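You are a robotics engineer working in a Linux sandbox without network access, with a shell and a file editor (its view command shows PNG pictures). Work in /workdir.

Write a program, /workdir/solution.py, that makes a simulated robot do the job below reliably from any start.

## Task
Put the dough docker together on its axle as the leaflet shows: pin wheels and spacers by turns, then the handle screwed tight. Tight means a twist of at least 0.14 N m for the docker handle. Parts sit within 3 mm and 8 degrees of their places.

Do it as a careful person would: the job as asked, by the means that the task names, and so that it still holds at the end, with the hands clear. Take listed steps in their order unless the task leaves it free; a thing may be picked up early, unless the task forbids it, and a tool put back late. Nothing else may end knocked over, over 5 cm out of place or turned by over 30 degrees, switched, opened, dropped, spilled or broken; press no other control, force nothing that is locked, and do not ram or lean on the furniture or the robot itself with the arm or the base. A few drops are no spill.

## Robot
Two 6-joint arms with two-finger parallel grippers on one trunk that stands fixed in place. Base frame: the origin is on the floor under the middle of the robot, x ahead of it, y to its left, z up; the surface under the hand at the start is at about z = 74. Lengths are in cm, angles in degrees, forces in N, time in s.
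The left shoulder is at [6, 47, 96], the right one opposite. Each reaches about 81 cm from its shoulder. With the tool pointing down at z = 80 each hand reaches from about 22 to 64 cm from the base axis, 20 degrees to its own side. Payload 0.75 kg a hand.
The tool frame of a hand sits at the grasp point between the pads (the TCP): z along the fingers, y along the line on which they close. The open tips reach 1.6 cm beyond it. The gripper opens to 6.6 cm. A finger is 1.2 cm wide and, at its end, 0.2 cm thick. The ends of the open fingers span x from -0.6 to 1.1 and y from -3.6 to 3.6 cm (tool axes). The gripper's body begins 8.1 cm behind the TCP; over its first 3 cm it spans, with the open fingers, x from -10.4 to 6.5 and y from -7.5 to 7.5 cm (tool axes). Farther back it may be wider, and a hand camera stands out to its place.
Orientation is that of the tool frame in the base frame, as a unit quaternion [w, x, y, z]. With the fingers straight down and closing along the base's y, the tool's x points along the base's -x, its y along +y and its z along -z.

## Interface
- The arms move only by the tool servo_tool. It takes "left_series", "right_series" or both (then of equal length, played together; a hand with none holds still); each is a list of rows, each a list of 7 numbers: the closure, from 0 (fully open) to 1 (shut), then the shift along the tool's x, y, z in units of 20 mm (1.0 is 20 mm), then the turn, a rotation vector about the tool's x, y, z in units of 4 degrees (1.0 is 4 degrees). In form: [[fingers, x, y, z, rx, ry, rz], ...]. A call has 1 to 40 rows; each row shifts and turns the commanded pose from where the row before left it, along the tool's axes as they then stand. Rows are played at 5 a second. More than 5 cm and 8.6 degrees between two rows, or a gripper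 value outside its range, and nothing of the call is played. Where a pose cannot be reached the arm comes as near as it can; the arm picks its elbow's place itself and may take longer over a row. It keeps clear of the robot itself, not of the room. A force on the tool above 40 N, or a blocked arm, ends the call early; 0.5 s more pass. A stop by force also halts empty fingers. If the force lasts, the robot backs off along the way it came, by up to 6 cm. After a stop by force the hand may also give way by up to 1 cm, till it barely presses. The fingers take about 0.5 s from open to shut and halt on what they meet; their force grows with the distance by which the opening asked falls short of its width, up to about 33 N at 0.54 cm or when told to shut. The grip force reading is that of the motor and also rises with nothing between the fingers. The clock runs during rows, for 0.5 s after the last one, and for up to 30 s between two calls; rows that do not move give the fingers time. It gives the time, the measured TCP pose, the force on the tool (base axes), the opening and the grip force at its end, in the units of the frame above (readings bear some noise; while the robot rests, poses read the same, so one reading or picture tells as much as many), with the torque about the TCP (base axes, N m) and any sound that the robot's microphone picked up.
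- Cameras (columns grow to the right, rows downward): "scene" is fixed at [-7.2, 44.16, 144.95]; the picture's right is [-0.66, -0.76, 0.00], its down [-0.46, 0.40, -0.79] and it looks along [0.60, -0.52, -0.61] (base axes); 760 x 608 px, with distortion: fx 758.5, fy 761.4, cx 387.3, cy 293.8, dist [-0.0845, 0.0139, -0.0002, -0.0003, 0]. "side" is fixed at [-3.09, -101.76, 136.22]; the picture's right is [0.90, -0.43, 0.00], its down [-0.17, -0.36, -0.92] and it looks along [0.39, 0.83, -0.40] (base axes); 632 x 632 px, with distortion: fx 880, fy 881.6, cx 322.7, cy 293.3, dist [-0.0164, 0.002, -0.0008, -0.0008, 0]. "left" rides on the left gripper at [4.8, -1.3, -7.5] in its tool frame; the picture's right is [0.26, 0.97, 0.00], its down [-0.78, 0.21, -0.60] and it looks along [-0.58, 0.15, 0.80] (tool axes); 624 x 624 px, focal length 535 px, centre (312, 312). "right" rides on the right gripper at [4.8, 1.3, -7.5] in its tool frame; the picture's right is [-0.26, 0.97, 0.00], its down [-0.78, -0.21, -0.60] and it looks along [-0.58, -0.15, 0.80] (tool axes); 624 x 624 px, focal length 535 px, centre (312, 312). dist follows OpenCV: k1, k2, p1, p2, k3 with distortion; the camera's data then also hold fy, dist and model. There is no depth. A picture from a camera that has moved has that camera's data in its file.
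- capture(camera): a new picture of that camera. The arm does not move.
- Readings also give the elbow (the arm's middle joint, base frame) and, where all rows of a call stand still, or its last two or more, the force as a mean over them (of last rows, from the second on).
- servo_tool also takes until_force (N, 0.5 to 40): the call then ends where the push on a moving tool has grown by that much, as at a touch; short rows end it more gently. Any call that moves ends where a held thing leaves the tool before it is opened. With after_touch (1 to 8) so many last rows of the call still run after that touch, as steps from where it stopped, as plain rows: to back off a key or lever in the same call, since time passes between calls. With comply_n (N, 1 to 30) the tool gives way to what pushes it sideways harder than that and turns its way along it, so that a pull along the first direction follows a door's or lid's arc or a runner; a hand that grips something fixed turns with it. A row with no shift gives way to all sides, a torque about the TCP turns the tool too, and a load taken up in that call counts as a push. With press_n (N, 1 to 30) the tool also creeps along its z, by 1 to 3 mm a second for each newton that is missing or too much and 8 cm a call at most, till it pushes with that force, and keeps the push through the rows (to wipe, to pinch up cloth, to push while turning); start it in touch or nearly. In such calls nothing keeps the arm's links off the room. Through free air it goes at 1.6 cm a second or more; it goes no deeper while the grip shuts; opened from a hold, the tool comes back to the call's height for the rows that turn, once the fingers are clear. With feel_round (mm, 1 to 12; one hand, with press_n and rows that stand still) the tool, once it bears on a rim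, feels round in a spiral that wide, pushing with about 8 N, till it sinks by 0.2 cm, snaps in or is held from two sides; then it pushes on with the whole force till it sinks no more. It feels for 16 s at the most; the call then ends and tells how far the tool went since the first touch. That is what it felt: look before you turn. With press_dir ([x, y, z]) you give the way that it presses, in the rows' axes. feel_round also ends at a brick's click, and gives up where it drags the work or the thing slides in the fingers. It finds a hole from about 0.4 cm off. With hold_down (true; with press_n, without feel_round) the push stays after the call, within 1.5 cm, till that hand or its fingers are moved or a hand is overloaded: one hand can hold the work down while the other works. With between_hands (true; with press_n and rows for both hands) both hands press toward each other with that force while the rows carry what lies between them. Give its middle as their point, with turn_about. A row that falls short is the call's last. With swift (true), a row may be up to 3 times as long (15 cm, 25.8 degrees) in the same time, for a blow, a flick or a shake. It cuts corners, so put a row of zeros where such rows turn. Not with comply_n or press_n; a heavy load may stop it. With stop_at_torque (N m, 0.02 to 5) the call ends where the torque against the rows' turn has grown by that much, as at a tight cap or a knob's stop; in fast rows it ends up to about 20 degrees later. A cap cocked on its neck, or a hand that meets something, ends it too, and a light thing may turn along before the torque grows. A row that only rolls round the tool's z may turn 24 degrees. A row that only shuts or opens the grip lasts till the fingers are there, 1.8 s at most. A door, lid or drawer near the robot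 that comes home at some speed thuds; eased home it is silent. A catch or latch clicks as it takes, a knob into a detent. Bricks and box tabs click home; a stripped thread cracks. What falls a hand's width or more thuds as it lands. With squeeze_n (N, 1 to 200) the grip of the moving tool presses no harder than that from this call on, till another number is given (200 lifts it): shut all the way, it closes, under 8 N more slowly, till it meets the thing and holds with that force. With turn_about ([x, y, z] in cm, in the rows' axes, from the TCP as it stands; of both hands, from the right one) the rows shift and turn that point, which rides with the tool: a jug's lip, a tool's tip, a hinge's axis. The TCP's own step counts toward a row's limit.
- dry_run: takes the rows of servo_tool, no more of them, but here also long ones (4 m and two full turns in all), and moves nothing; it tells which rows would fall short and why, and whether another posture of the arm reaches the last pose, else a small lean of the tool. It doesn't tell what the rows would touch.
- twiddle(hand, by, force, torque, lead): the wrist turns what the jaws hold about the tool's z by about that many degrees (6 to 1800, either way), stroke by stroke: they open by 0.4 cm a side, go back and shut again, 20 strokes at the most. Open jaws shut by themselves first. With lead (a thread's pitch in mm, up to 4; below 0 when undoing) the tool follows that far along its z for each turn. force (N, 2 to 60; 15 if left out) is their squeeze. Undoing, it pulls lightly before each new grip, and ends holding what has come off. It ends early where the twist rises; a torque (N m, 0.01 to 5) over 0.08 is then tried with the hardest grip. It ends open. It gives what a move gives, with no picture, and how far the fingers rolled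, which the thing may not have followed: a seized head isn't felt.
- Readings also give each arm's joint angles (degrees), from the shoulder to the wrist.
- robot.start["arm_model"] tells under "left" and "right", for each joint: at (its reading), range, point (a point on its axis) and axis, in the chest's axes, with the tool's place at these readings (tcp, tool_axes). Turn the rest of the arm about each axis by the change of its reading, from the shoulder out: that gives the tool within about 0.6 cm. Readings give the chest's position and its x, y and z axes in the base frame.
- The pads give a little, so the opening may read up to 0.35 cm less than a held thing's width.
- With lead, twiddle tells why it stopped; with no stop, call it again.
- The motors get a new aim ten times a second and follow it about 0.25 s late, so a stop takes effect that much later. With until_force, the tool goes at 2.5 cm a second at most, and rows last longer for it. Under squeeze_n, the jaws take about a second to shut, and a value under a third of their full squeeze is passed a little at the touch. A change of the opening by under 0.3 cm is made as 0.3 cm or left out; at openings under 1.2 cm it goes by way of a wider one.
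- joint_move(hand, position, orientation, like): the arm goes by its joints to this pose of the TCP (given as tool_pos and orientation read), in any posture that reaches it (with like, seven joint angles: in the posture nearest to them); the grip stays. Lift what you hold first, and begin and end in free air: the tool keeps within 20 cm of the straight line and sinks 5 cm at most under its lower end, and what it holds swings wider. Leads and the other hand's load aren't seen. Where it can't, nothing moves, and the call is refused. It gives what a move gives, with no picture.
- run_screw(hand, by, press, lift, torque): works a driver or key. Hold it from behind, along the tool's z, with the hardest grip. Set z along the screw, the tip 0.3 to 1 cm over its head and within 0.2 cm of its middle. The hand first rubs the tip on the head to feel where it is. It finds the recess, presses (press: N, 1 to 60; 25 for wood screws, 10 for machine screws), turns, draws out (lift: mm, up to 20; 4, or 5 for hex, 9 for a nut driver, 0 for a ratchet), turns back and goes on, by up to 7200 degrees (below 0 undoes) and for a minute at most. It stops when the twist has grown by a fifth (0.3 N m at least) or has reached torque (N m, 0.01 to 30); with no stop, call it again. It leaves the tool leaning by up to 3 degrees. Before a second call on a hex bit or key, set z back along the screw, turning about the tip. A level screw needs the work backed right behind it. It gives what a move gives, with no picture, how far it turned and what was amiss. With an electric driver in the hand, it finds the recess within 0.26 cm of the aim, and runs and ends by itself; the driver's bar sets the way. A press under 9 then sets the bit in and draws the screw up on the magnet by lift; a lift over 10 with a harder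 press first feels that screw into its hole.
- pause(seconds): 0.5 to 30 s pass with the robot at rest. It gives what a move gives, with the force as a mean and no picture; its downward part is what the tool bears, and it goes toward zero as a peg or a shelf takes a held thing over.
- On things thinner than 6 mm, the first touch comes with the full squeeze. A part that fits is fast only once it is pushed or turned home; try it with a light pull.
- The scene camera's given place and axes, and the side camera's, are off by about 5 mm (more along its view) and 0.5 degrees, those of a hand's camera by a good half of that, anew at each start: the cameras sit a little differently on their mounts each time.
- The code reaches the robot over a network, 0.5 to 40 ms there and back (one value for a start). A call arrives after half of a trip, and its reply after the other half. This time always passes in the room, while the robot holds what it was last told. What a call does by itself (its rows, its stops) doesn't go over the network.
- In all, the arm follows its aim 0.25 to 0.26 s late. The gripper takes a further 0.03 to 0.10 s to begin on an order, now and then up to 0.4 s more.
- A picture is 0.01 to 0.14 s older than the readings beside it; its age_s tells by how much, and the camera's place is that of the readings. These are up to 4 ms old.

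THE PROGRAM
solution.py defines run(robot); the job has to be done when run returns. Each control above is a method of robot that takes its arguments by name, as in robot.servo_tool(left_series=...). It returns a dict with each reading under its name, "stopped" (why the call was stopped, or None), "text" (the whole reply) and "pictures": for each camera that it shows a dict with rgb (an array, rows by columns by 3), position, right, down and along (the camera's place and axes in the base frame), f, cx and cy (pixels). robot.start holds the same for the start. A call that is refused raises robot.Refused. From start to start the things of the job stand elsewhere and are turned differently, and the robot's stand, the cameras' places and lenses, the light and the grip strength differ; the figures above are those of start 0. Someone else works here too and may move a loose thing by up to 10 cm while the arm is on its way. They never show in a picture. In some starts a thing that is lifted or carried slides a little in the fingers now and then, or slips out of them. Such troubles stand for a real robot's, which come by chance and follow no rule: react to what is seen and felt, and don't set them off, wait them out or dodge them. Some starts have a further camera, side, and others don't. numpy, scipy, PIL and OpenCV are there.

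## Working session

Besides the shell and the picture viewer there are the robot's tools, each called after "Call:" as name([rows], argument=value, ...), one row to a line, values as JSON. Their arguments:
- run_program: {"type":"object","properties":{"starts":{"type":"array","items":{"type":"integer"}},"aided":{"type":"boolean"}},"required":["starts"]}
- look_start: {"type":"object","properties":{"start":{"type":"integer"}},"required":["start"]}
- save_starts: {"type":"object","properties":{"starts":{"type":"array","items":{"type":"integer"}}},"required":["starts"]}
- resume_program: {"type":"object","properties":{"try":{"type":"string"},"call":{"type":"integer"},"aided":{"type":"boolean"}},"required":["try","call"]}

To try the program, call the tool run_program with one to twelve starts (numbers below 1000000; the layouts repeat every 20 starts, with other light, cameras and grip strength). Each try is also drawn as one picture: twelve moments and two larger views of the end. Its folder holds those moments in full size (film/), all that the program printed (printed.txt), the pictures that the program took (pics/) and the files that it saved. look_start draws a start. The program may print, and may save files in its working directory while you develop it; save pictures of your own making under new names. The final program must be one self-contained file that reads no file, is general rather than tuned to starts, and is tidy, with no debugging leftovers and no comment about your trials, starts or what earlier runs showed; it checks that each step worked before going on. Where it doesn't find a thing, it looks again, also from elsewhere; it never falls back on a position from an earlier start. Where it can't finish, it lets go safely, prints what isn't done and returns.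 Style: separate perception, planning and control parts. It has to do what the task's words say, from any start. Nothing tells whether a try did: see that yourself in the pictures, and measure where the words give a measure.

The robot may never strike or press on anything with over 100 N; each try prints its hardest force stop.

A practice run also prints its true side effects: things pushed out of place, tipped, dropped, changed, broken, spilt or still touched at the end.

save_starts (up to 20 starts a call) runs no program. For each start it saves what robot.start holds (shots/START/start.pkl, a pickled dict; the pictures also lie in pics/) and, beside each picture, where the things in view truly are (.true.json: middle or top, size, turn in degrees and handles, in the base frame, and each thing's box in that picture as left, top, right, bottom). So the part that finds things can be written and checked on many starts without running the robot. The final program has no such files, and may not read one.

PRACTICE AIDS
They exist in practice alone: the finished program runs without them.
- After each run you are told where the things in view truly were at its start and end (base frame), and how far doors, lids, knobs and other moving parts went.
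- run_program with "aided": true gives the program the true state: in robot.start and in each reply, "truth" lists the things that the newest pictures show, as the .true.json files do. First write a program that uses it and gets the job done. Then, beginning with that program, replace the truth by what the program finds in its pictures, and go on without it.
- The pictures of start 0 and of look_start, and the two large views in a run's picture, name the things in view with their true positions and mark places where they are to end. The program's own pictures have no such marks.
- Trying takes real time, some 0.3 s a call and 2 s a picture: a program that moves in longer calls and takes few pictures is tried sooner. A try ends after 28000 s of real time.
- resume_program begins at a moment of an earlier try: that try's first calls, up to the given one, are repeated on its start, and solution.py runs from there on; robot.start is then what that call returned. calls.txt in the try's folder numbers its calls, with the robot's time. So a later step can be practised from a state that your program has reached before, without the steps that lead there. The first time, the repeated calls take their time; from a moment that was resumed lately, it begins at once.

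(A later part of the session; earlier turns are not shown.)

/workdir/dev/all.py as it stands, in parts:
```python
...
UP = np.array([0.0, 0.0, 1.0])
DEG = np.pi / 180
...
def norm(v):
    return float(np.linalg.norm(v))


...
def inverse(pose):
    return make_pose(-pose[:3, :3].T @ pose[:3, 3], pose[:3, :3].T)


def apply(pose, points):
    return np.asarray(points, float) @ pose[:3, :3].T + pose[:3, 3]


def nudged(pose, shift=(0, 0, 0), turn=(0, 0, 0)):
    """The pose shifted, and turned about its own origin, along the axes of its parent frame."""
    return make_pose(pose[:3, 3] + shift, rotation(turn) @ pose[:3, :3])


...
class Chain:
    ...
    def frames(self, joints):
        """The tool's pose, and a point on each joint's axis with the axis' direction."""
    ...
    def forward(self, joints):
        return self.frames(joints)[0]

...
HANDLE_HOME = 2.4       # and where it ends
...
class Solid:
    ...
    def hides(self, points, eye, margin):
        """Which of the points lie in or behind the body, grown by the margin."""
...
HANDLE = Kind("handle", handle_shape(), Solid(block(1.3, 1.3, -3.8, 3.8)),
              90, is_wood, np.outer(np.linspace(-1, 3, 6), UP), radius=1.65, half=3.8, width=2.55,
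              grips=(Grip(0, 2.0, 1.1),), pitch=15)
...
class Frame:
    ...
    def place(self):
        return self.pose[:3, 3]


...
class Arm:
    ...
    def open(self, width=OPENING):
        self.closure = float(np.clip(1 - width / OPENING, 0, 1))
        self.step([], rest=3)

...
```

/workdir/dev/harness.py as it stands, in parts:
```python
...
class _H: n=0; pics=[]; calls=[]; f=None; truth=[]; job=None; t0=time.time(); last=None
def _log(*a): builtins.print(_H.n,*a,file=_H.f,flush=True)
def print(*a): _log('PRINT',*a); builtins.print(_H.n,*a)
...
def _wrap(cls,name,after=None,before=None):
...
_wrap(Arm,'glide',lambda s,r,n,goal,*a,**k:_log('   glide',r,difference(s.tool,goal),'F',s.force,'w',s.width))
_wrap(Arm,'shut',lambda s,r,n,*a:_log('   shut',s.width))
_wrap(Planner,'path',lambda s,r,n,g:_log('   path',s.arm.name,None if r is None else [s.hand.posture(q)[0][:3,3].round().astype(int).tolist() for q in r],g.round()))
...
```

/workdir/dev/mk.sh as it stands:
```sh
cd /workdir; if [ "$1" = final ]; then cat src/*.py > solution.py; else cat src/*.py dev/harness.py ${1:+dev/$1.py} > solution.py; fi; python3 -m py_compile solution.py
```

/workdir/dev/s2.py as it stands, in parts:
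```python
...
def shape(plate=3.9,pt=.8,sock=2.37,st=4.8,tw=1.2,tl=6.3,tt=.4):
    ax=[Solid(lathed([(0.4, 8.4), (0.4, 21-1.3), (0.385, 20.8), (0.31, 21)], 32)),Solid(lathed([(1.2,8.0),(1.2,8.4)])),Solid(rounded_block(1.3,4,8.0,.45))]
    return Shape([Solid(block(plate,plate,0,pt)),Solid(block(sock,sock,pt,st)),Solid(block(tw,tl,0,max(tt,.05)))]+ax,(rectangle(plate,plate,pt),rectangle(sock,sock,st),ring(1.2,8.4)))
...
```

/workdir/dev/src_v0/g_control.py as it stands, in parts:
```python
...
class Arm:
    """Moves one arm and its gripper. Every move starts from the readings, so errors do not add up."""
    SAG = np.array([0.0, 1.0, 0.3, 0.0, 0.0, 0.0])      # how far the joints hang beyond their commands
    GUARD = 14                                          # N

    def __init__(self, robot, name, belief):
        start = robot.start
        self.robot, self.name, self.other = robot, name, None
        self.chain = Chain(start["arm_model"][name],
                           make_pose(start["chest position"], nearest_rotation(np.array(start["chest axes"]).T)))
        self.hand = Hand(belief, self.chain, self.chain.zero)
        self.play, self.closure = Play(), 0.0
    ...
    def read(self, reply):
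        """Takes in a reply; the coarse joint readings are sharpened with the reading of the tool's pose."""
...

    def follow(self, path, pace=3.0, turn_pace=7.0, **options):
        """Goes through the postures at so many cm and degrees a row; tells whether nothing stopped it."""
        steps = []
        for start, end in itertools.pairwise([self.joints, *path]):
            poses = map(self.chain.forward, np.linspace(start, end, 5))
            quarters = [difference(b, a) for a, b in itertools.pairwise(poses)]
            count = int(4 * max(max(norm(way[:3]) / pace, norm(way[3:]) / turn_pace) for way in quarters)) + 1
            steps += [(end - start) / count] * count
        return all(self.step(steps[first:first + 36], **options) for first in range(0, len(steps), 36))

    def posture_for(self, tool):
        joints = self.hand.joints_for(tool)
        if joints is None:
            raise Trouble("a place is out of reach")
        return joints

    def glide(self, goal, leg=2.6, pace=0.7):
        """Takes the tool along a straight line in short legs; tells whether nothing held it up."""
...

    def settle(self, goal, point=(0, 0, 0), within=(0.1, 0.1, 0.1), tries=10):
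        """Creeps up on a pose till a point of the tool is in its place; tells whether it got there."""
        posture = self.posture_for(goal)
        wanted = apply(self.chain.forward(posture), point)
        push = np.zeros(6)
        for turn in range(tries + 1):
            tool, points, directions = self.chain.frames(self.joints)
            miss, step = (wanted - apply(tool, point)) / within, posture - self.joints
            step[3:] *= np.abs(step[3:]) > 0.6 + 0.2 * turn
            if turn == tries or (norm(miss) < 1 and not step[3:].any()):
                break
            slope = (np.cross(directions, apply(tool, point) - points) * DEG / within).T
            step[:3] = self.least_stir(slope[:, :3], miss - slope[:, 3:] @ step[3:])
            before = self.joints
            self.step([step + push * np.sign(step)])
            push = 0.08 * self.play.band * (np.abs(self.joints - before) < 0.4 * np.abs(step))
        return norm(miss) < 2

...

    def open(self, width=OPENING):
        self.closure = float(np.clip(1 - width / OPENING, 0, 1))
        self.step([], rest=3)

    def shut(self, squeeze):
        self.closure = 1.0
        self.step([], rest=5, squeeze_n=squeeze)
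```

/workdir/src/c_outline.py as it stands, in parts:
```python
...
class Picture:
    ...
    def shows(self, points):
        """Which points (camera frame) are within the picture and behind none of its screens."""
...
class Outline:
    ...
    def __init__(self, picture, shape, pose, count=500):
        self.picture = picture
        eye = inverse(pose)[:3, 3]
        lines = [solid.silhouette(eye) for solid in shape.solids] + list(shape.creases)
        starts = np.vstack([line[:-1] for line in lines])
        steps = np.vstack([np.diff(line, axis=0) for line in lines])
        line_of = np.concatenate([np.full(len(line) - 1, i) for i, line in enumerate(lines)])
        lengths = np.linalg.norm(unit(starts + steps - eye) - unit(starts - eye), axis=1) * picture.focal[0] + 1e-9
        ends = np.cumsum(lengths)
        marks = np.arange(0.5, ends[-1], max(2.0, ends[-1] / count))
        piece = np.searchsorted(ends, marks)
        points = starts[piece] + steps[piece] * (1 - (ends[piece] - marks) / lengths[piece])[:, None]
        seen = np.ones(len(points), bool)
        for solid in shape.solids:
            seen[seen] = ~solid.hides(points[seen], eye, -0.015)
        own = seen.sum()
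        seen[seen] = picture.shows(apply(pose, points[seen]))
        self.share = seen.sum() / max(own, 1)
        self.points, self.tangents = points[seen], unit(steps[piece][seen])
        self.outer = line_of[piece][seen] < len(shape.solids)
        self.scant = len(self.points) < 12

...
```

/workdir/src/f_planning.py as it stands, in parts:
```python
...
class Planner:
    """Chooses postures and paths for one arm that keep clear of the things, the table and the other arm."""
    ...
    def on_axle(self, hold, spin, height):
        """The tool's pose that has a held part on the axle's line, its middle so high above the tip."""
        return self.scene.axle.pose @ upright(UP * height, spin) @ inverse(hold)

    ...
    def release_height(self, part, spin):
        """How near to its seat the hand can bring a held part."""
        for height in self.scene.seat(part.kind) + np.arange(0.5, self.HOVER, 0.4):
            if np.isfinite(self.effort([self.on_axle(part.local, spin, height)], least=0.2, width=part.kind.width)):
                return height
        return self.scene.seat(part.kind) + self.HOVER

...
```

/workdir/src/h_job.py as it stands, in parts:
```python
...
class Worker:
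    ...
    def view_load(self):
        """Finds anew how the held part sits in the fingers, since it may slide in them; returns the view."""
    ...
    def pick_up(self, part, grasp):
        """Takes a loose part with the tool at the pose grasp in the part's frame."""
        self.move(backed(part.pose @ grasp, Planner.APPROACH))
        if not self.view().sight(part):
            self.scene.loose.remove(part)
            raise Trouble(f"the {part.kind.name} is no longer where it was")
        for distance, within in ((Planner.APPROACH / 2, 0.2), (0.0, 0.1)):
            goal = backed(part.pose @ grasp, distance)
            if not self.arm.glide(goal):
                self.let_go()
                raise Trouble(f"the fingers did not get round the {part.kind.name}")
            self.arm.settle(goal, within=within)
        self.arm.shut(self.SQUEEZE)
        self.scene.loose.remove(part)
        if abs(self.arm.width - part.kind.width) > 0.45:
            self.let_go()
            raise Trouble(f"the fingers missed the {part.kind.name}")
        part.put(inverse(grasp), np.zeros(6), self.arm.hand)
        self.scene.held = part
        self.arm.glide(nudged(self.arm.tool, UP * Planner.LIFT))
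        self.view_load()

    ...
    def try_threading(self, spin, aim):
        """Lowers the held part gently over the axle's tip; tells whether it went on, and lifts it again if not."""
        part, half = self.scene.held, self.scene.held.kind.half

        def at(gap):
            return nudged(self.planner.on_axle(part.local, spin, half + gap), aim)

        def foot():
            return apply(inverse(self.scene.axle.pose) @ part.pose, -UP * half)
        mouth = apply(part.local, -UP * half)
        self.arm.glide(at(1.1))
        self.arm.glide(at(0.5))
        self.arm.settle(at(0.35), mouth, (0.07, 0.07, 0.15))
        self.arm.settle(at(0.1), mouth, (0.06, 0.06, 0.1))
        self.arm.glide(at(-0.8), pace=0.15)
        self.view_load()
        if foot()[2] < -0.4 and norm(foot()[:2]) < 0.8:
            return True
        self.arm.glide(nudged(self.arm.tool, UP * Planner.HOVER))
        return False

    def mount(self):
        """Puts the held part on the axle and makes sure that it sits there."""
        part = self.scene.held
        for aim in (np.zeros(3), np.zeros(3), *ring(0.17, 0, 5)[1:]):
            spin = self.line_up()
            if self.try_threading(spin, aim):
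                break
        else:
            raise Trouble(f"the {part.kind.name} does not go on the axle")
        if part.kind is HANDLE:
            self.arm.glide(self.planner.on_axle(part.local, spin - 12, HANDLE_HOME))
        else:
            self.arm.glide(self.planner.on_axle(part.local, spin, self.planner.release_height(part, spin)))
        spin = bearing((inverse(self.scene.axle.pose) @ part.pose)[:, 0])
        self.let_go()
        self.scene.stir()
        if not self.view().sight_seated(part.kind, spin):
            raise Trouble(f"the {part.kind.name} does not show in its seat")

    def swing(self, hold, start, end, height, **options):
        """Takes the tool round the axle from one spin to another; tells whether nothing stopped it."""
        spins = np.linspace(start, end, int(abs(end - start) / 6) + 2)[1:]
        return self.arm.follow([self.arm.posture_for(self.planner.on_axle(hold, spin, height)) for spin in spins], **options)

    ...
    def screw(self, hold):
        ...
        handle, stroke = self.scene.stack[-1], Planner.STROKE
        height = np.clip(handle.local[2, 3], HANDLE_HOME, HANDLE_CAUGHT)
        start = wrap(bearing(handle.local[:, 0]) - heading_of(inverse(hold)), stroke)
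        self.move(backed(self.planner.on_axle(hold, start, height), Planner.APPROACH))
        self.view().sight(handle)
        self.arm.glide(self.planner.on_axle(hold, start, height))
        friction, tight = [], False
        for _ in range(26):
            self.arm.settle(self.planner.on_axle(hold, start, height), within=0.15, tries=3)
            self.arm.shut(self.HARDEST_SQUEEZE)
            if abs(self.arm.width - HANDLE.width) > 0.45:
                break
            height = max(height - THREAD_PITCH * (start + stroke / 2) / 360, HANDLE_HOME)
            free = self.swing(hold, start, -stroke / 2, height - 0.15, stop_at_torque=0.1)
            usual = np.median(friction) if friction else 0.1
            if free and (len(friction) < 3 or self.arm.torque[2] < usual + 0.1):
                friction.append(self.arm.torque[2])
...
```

Call:
run_program(starts=[24,23], aided=true)

```text
start 24: the program ran to its end; ended at 109 s after 56 calls; force stops 0; side effects: none; picture: runs/013_start24/film.png
truly, at the start (base frame, cm): pin wheel middle [29.2, 12.1, 76.7], turned -83.0 degrees; spacer middle [36.7, -15.2, 76.5], turned -4.0 degrees; pin wheel middle [37.9, 13.2, 76.7], turned -72.0 degrees; spacer middle [36.2, -23.2, 76.5], turned -4.0 degrees; pin wheel middle [46.6, 14.2, 76.7], turned -61.0 degrees; spacer middle [44.2, -15.7, 76.5], turned -4.0 degrees; pin wheel middle [32.4, 21.8, 76.7], turned -50.0 degrees; spacer middle [43.7, -23.7, 76.5], turned -4.0 degrees; pin wheel middle [41.2, 22.8, 76.7], turned -39.0 degrees; docker handle middle [52.5, -20.2, 79.8], turned -94.0 degrees; docker axle middle [40.5, -0.5, 84.9], turned -90.0 degrees; peg board middle [37.4, 17.7, 75.4], turned -83.0 degrees; peg board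 middle [44.5, -19.7, 75.4], turned -94.0 degrees; docker leaflet middle [72.4, -6.5, 87.3], turned -87.0 degrees
truly, at the end (base frame, cm): pin wheel middle [29.2, 12.1, 76.7], turned -83.0 degrees; spacer middle [36.7, -15.2, 76.5], turned -4.0 degrees; pin wheel middle [37.9, 13.2, 76.7], turned -72.0 degrees; spacer middle [36.2, -23.2, 76.5], turned -4.0 degrees; pin wheel middle [46.6, 14.2, 76.7], turned -61.0 degrees; spacer middle [44.2, -15.7, 76.5], turned -4.0 degrees; pin wheel middle [32.4, 21.8, 76.7], turned -50.0 degrees; spacer middle [43.7, -23.7, 76.5], turned -4.0 degrees; pin wheel middle [41.2, 22.8, 76.7], turned -39.0 degrees; docker handle middle [52.5, -20.2, 79.8], turned -94.0 degrees; peg board middle [44.5, -19.7, 75.4], turned -94.0 degrees; docker axle middle [40.5, -0.5, 84.9], turned -90.0 degrees; peg board middle [37.4, 17.7, 75.4], turned -83.0 degrees; docker leaflet middle [72.4, -6.5, 87.3], turned -87.0 degrees
all.3 mean [ 0.28  0.31  0.3   0.3  -0.3   0.26] sd [0.16 0.18 0.21 0.21 0.21 0.17]
all.3/5 mean [ 0.3   0.31  0.3   0.29 -0.31  0.3 ] sd [0.16 0.13 0.16 0.17 0.15 0.16]
all.3/15 mean [ 0.31  0.32  0.43  0.28 -0.48  0.33] sd [0.15 0.16 0.27 0.15 0.29 0.21]

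start 23: the program ran to its end; ended at 114 s after 98 calls; force stops 0; side effects: none; picture: runs/013_start23/film.png
truly, at the start (base frame, cm): pin wheel middle [28.7, 16.7, 76.7], turned -111.0 degrees; spacer middle [33.5, -21.0, 76.5], turned -12.0 degrees; pin wheel middle [36.9, 13.5, 76.7], turned -100.0 degrees; spacer middle [31.9, -28.9, 76.5], turned -12.0 degrees; pin wheel middle [45.1, 10.3, 76.7], turned -89.0 degrees; spacer middle [40.9, -22.5, 76.5], turned -12.0 degrees; pin wheel middle [36.2, 23.7, 76.7], turned -78.0 degrees; spacer middle [39.2, -30.4, 76.5], turned -12.0 degrees; pin wheel middle [44.4, 20.5, 76.7], turned -67.0 degrees; docker handle middle [48.4, -28.2, 79.8], turned -102.0 degrees; docker axle middle [40.5, -5.5, 84.9], turned -90.0 degrees; peg board middle [38.6, 17.8, 75.4], turned -111.0 degrees; peg board middle [40.5, -26.6, 75.4], turned -102.0 degrees; docker leaflet middle [71.5, -1.4, 87.3], turned -75.0 degrees
truly, at the end (base frame, cm): pin wheel middle [28.7, 16.7, 76.7], turned -111.0 degrees; spacer middle [33.5, -21.0, 76.5], turned -12.0 degrees; pin wheel middle [36.9, 13.5, 76.7], turned -100.0 degrees; spacer middle [31.9, -28.9, 76.5], turned -12.0 degrees; pin wheel middle [45.1, 10.3, 76.7], turned -89.0 degrees; spacer middle [40.9, -22.5, 76.5], turned -12.0 degrees; pin wheel middle [36.2, 23.7, 76.7], turned -78.0 degrees; spacer middle [39.2, -30.4, 76.5], turned -12.0 degrees; pin wheel middle [44.4, 20.5, 76.7], turned -67.0 degrees; docker handle middle [48.4, -28.2, 79.8], turned -102.0 degrees; peg board middle [40.5, -26.6, 75.4], turned -102.0 degrees; docker axle middle [40.5, -5.5, 84.9], turned -90.0 degrees; peg board middle [38.6, 17.8, 75.4], turned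 -111.0 degrees
roll mean [-0.01 -0.01  0.01  0.02 -0.    0.26] sd [0.02 0.01 0.02 0.14 0.13 0.29]
wrist mean [ 0.01  0.01 -0.03 -0.01  0.3  -0.02] sd [0.02 0.03 0.05 0.1  0.32 0.05]
sh mean [-0.01  0.25  0.02 -0.01  0.01 -0.  ] sd [0.02 0.16 0.05 0.11 0.17 0.02]
sh/6 mean [ 0.01  0.19  0.06  0.   -0.03  0.02] sd [0.02 0.17 0.08 0.04 0.27 0.09]
sh rest0 mean [ 0.    0.25 -0.01 -0.   -0.01 -0.  ] sd [0.02 0.17 0.02 0.08 0.14 0.01]
```

```bash
cd /workdir; grep -A6 -E "all.3 |all.3/15|sh " runs/013*/log.txt -h | cut -c1-200
```

```text
56 sh 
 [[-0.   -0.01 -0.06 -0.05 -0.02 -0.    0.02  0.    0.02 -0.03  0.01 -0.02 -0.01  0.03 -0.01  0.02 -0.    0.01 -0.03  0.02]
 [ 0.02  0.11  0.47  0.    0.41  0.23  0.15  0.32  0.3   0.31  0.11  0.5   0.31  0.11  0.15  0.33  0.39  0.02  0.37  0.47]
 [ 0.01  0.18 -0.03  0.15  0.05  0.03 -0.    0.01 -0.01 -0.    0.03 -0.01  0.    0.01 -0.02  0.01  0.01 -0.01 -0.   -0.01]
 [-0.   -0.01  0.01  0.01 -0.01  0.01 -0.21  0.1   0.09 -0.   -0.19  0.18 -0.2   0.04  0.06 -0.16  0.09 -0.   -0.12  0.09]
 [-0.01 -0.42  0.19 -0.25  0.24 -0.   -0.05  0.   -0.02 -0.02  0.04 -0.01  0.2  -0.01  0.01 -0.1   0.21 -0.12 -0.    0.32]
 [-0.   -0.01  0.02 -0.09  0.    0.    0.    0.01 -0.02 -0.01  0.    0.   -0.    0.01 -0.    0.01 -0.    0.   -0.01  0.01]]
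--
98 sh rest0 
 [[-0.   -0.01  0.03 -0.01 -0.02  0.02 -0.    0.01 -0.03  0.    0.01  0.01 -0.01  0.01 -0.01 -0.    0.03 -0.03  0.    0.01]
 [ 0.01  0.32  0.19  0.4   0.11  0.51  0.08  0.18  0.35  0.13  0.46  0.09  0.06  0.25  0.47  0.09  0.3   0.38  0.01  0.54]
 [-0.    0.   -0.02 -0.   -0.06 -0.01  0.   -0.02  0.01 -0.01  0.01 -0.02  0.03 -0.02  0.   -0.02 -0.    0.    0.02 -0.01]
 [-0.01  0.01 -0.08 -0.1  -0.    0.1  -0.    0.01 -0.01 -0.11  0.11 -0.02  0.01 -0.11  0.11  0.01 -0.18  0.08  0.02  0.17]
 [-0.11 -0.19 -0.01  0.1   0.01  0.19 -0.08 -0.01  0.01 -0.09  0.2  -0.02 -0.25  0.06  0.09 -0.   -0.19  0.29 -0.19  0.07]
 [-0.   -0.    0.01 -0.    0.   -0.02 -0.    0.    0.   -0.    0.    0.    0.    0.    0.01  0.    0.01 -0.01  0.   -0.02]]
--
22 all.3 
 [[ 0.16  0.31  0.23  0.38  0.4   0.18  0.61 -0.    0.43  0.4   0.37  0.33  0.01  0.45  0.33  0.02  0.46  0.12  0.29  0.18]
 [ 0.11  0.57  0.18  0.14  0.7   0.2   0.19  0.18  0.21  0.43  0.39  0.28  0.34  0.26  0.33  0.3   0.18  0.52  0.09  0.68]
 [ 0.68  0.35  0.15  0.73  0.01  0.08  0.52  0.48  0.49  0.19  0.21  0.21  0.11  0.39  0.18  0.33  0.57  0.04  0.21  0.04]
 [ 0.3   0.6   0.11  0.1   0.49  0.1   0.11  0.67  0.11  0.23  0.17  0.22  0.61  0.17  0.29  0.53  0.09  0.5   0.1   0.58]
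 [-0.63 -0.36 -0.13 -0.7  -0.09 -0.12 -0.58 -0.1  -0.52 -0.22 -0.3  -0.38 -0.01 -0.39 -0.23 -0.17 -0.62  0.01 -0.29 -0.14]
 [ 0.11  0.2   0.29  0.32  0.5   0.09  0.71 -0.01  0.4   0.32  0.39  0.3   0.09  0.41  0.29  0.01  0.3   0.11  0.27  0.12]]
--
56 all.3/15 
 [[-0.01  0.45  0.24  0.42  0.11  0.37  0.33  0.41  0.21  0.54  0.27  0.36]
 [ 0.21  0.26  0.22  0.68  0.22  0.26  0.28  0.41  0.44  0.39  0.02  0.37]
 [ 0.7   0.47  0.91  0.    0.12  0.58  0.65  0.23  0.1   0.61  0.43  0.38]
 [ 0.71  0.23  0.26  0.21  0.3   0.18  0.14  0.2   0.21  0.21  0.47  0.18]
 [-0.82 -0.5  -0.59  0.31 -0.72 -0.59 -0.61 -0.09 -0.5  -0.5  -0.69 -0.41]
 [ 0.03  0.47  0.23  0.39 -0.01  0.1   0.43  0.48  0.2   0.5   0.69  0.41]]
```

```bash
cd /workdir; cat > dev/yaws.py <<'E'
import pickle,sys,glob,numpy as np
for run in sys.argv[1:]:
  for d in sorted(glob.glob(f'/workdir/runs/{run}*')):
    L=pickle.load(open(d+'/log.pkl','rb')); last=None; print(d[-12:],end=': ')
    for n,(c,a,r) in enumerate(L['calls'],1):
        if c=='capture':
            T=r['truth']; A=[t for t in L['start']['truth'] if t['name']=='docker axle'][0]
            W=sorted([t for t in T if t['name']=='pin wheel' and np.hypot(*(np.array(t['centre'])-A['centre'])[:2])<.4 and t['centre'][2]<93],key=lambda t:t['centre'][2])
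            y={round((t['centre'][2]-83.1)/2.4):0 for t in W}
            for t in W: k=round((t['centre'][2]-83.1)/2.4); y[k]=int((t['yaw']-15*k+15)%30-15)
            for t in T:
                if t['name']=='docker axle': y['a']=int(t['yaw']+90)
            y={**(last or {}),**y}
            if y!=last: print(n,' '.join(f'{k}:{v}' for k,v in y.items() if (last or {}).get(k)!=v),end=' | ')
            last=y
    print()
E
python3 dev/yaws.py 011; grep -E "stroke" runs/011_start23/log.txt | cut -c1-100 | head -20; grep -h -E "held" runs/011*/log.txt | awk '{print $4,$(NF-22)}' >/dev/null; grep -h -E "see .* held" runs/011*/log.txt | sed -E 's/.*(wheel|spacer|handle) held ([0-9.]+).*/\1 \2/' | sort | awk '{a[$1]=a[$1]" "$2} END{for(k in a) print k, substr(a[k],1,80)}'; grep -h shut runs/011*/log.txt | awk '{printf "%s ",$3}'
```

```text
/011_start23: 3  | 6 a:0 | 58 0:0 | 132 1:-1 | 188 2:0 | 269 3:0 | 340 4:0 | 374 2:-1 | 477 a:-3 0:-2 1:-3 2:-3 3:-2 4:-1 | 
/011_start24: 3  | 6 a:0 | 48 0:0 | 161 1:-3 | 208 1:-2 | 244 1:-1 2:-1 | 287 1:-2 | 308 1:-1 | 332 3:0 | 364 3:-1 | 370 3:0 | 414 3:-1 | 431 4:-4 | 470 1:-2 | 475 a:-2 0:-3 1:-4 2:-4 3:-3 4:-7 | 584 a:-3 1:-5 2:-5 3:-4 4:-11 | 
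380   stroke True -17.5 -44.7 T [-0.06 -0.04  0.12] F [-2.7 -5.2 -1.3] 2.5
385   stroke True 45.3 -44.6 T [ 0.08 -0.18  0.09] F [-2.2 -4.2  0.4] 2.5
390   stroke True 45.4 -44.3 T [-0.14 -0.06  0.04] F [-3.3 -4.4  0.4] 2.5
395   stroke True 45.7 -44.8 T [-0.17  0.03  0.07] F [-3.7 -6.   0.5] 2.5
399   stroke True 45.2 -44.4 T [-0.11 -0.03  0.05] F [-3.5 -4.9 -0.4] 2.5
405   stroke True 45.6 -44.7 T [ 0.02 -0.12  0.06] F [-2.9 -4.3 -0.4] 2.5
410   stroke True 45.3 -44.7 T [-0.17  0.04  0.06] F [-2.8 -5.8  0. ] 2.5
415   stroke True 45.3 -45.0 T [-0.07 -0.08  0.09] F [-3.  -4.8  0.1] 2.5
420   stroke True 45.0 -44.8 T [-0.24  0.03  0.03] F [-4.3 -5.9  0.5] 2.5
427   stroke True 45.2 -44.4 T [-0.13 -0.02  0.06] F [-3.7 -5.4 -0.6] 2.5
432   stroke True 45.6 -44.8 T [-0.1   0.01  0.07] F [-2.4 -4.3  0.2] 2.5
437   stroke True 45.2 -44.4 T [-0.15  0.04  0.06] F [-2.9 -4.4 -0.6] 2.5
443   stroke True 45.6 -44.7 T [-0.22  0.02  0.05] F [-3.8 -5.   0.7] 2.5
448   stroke True 45.3 -44.7 T [-0.14  0.03  0.06] F [-1.8 -3.1  0. ] 2.5
453   stroke True 45.3 -44.7 T [-0.04 -0.11  0.05] F [-3.2 -5.6 -0.3] 2.5
458   stroke True 45.3 -44.9 T [ 0.   -0.09  0.09] F [-3.9 -5.7  0.2] 2.5
464   stroke False 45.1 10.1 T [ 0.09 -0.19 -0.03] F [-3.3 -3.1 -3.2] 2.5
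spacer  0.74 0.75 0.76 0.82 0.83 0.84 0.85 0.85 0.86 0.87 0.87 0.87 0.88 0.88 0.88 0.88
wheel  0.68 0.69 0.69 0.71 0.71 0.71 0.71 0.71 0.72 0.72 0.72 0.72 0.73 0.73 0.73 0.74
handle  0.74 0.80 0.81 0.82 0.84 0.85 0.86 0.87
5.33 2.24 5.33 2.25 5.33 2.17 5.13 2.16 5.33 2.54 2.5 2.5 2.5 2.5 2.5 2.5 2.5 2.5 2.5 2.5 2.5 2.5 2.51 2.5 2.5 2.5 2.5 5.34 2.27 5.18 2.14 5.34 2.3 5.34 2.3 5.34 2.53 2.5 2.5 2.5 2.5 2.5 2.5 2.5 2.5 2.5 2.5 2.5 2.5 2.5 2.5 2.5 2.5 2.5 
```

```bash
cd /workdir && python3 - <<'E'
p='src/g_control.py'; s=open(p).read()
i=s.index('    def settle('); j=s.index('    def open(')
s=s[:i]+'''    def settle(self, goal, point=(0, 0, 0), within=(0.1, 0.1, 0.15), lift=0.0, tries=8):
        """Creeps up on a pose till a point of the tool is so far above its place; tells whether it got there.

        Base and elbow move in jerks, so the last millimetres are left to the shoulder and the wrist.
        """
        posture = self.posture_for(goal)
        wanted = apply(self.chain.forward(posture), point) + UP * lift
        for turn in range(tries + 1):
            tool, points, directions = self.chain.frames(self.joints)
            miss, step = (wanted - apply(tool, point)) / within, posture - self.joints
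            step *= np.abs(step) > self.LEEWAY * (1 + 0.15 * turn)
            if turn == tries or (norm(miss) < 1 and not step.any()):
                break
            slope = (np.cross(directions, apply(tool, point) - points) * DEG / within).T
            for fine in ([3, 4], [1, 3, 4]):
                step[fine] += np.linalg.lstsq(slope[:, fine], miss - slope @ step, rcond=None)[0]
                if norm(miss - slope @ step) < 0.7:
                    break
            self.step([0.85 * step * min(1.0, 3 / np.abs(step).max())], rest=0)
        return norm(miss) < 2

    def sink(self, point, level, push=5.0):
        """Lowers a point of the tool to a level by the shoulder alone, or till it pushes with so many N."""
        unloaded = self.force[2]
        for _ in range(7):
            height = apply(self.tool, point)[2] - level
            if height < 0.12 or self.force[2] - unloaded > push:
                return
            drop_per_degree = -self.chain.slope(self.joints)[1][2, 1]
            self.step([np.eye(6)[1] * min(height, 0.45) / drop_per_degree], rest=0)

'''+s[j:]
s=s.replace('''    GUARD = 14 ''','''    LEEWAY = np.array([0.3, np.inf, 0.55, np.inf, np.inf, 1.5])
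    GUARD = 14 ''')
s=s.replace("turn_pace=7.0","turn_pace=7.6")
s=s.replace("self.step([], rest=3)","self.step([], rest=2)").replace("rest=5, squeeze_n","rest=4, squeeze_n")
open(p,'w').write(s)

p='src/c_outline.py'; s=open(p).read()
i=s.index('        marks = np.arange(0.5'); j=s.index('        self.share = ')
s=s[:i]+'''        for spacing in (ends[-1] / count, ends[-1] / count / 5):
            marks = np.arange(0.5, ends[-1], max(2.0, spacing))
            piece = np.searchsorted(ends, marks)
            points = starts[piece] + steps[piece] * (1 - (ends[piece] - marks) / lengths[piece])[:, None]
            seen = np.ones(len(points), bool)
            for solid in shape.solids:
                seen[seen] = ~solid.hides(points[seen], eye, -0.015)
            own = seen.sum()
            seen[seen] = picture.shows(apply(pose, points[seen]))
            if spacing < 2 or seen.sum() > own / 3:
                break
'''+s[j:]
open(p,'w').write(s)

p='src/f_planning.py'; s=open(p).read()
s=s.replace("np.arange(0.5, self.HOVER, 0.4)","np.arange(0.1, self.HOVER, 0.4)")
open(p,'w').write(s)

p='src/h_job.py'; s=open(p).read()
i=s.index('        def at(gap):'); j=s.index('        self.arm.glide(nudged(self.arm.tool, UP * Planner.HOVER))')
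s=s[:i-1]+'''        mouth = apply(part.local, -UP * half)
        entering = nudged(self.planner.on_axle(part.local, spin, half - 0.2), aim)
        self.arm.glide(nudged(entering, UP * 1.3))
        self.arm.settle(entering, mouth, (0.12, 0.12, 0.35), lift=0.9)
        self.arm.settle(entering, mouth, (0.06, 0.06, 0.15), lift=0.45)
        self.arm.sink(mouth, self.scene.axle.place[2] - 0.85)
        self.view_load()
        foot = apply(inverse(self.scene.axle.pose) @ part.pose, -UP * half)
        if foot[2] < -0.4 and norm(foot[:2]) < 0.8:
            return True
'''+s[j:]
s=s.replace("for distance, within in ((Planner.APPROACH / 2, 0.2), (0.0, 0.1)):","for distance, within in ((Planner.APPROACH / 2, 0.25), (0.0, 0.12)):")
s=s.replace('''        if part.kind is HANDLE:
            self.arm.glide(self.planner.on_axle(part.local, spin - 12, HANDLE_HOME))
        else:
''','''        if part.kind is not HANDLE:
''')
s=s.replace("int(abs(end - start) / 6) + 2","int(abs(end - start) / 7.2) + 2")
s=s.replace("for spin in spins], **options)","for spin in spins], rest=0, **options)")
s=s.replace("within=0.15, tries=3","within=0.25, tries=2")
open(p,'w').write(s)
p='dev/harness.py'; s=open(p).read()
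s=s.replace("_wrap(Arm,'shut'","_wrap(Arm,'sink',lambda s,r,n,pt,lv,*a:_log('   sink',_H.n-n,apply(s.tool,pt)-_H.job.scene.axle.place,'F',s.force),lambda s,pt,lv,*a:_log('   from',apply(s.tool,pt)-_H.job.scene.axle.place,'F',s.force))\n_wrap(Arm,'shut'")
open(p,'w').write(s)
E
sh dev/mk.sh
```

```text
(no output)
```

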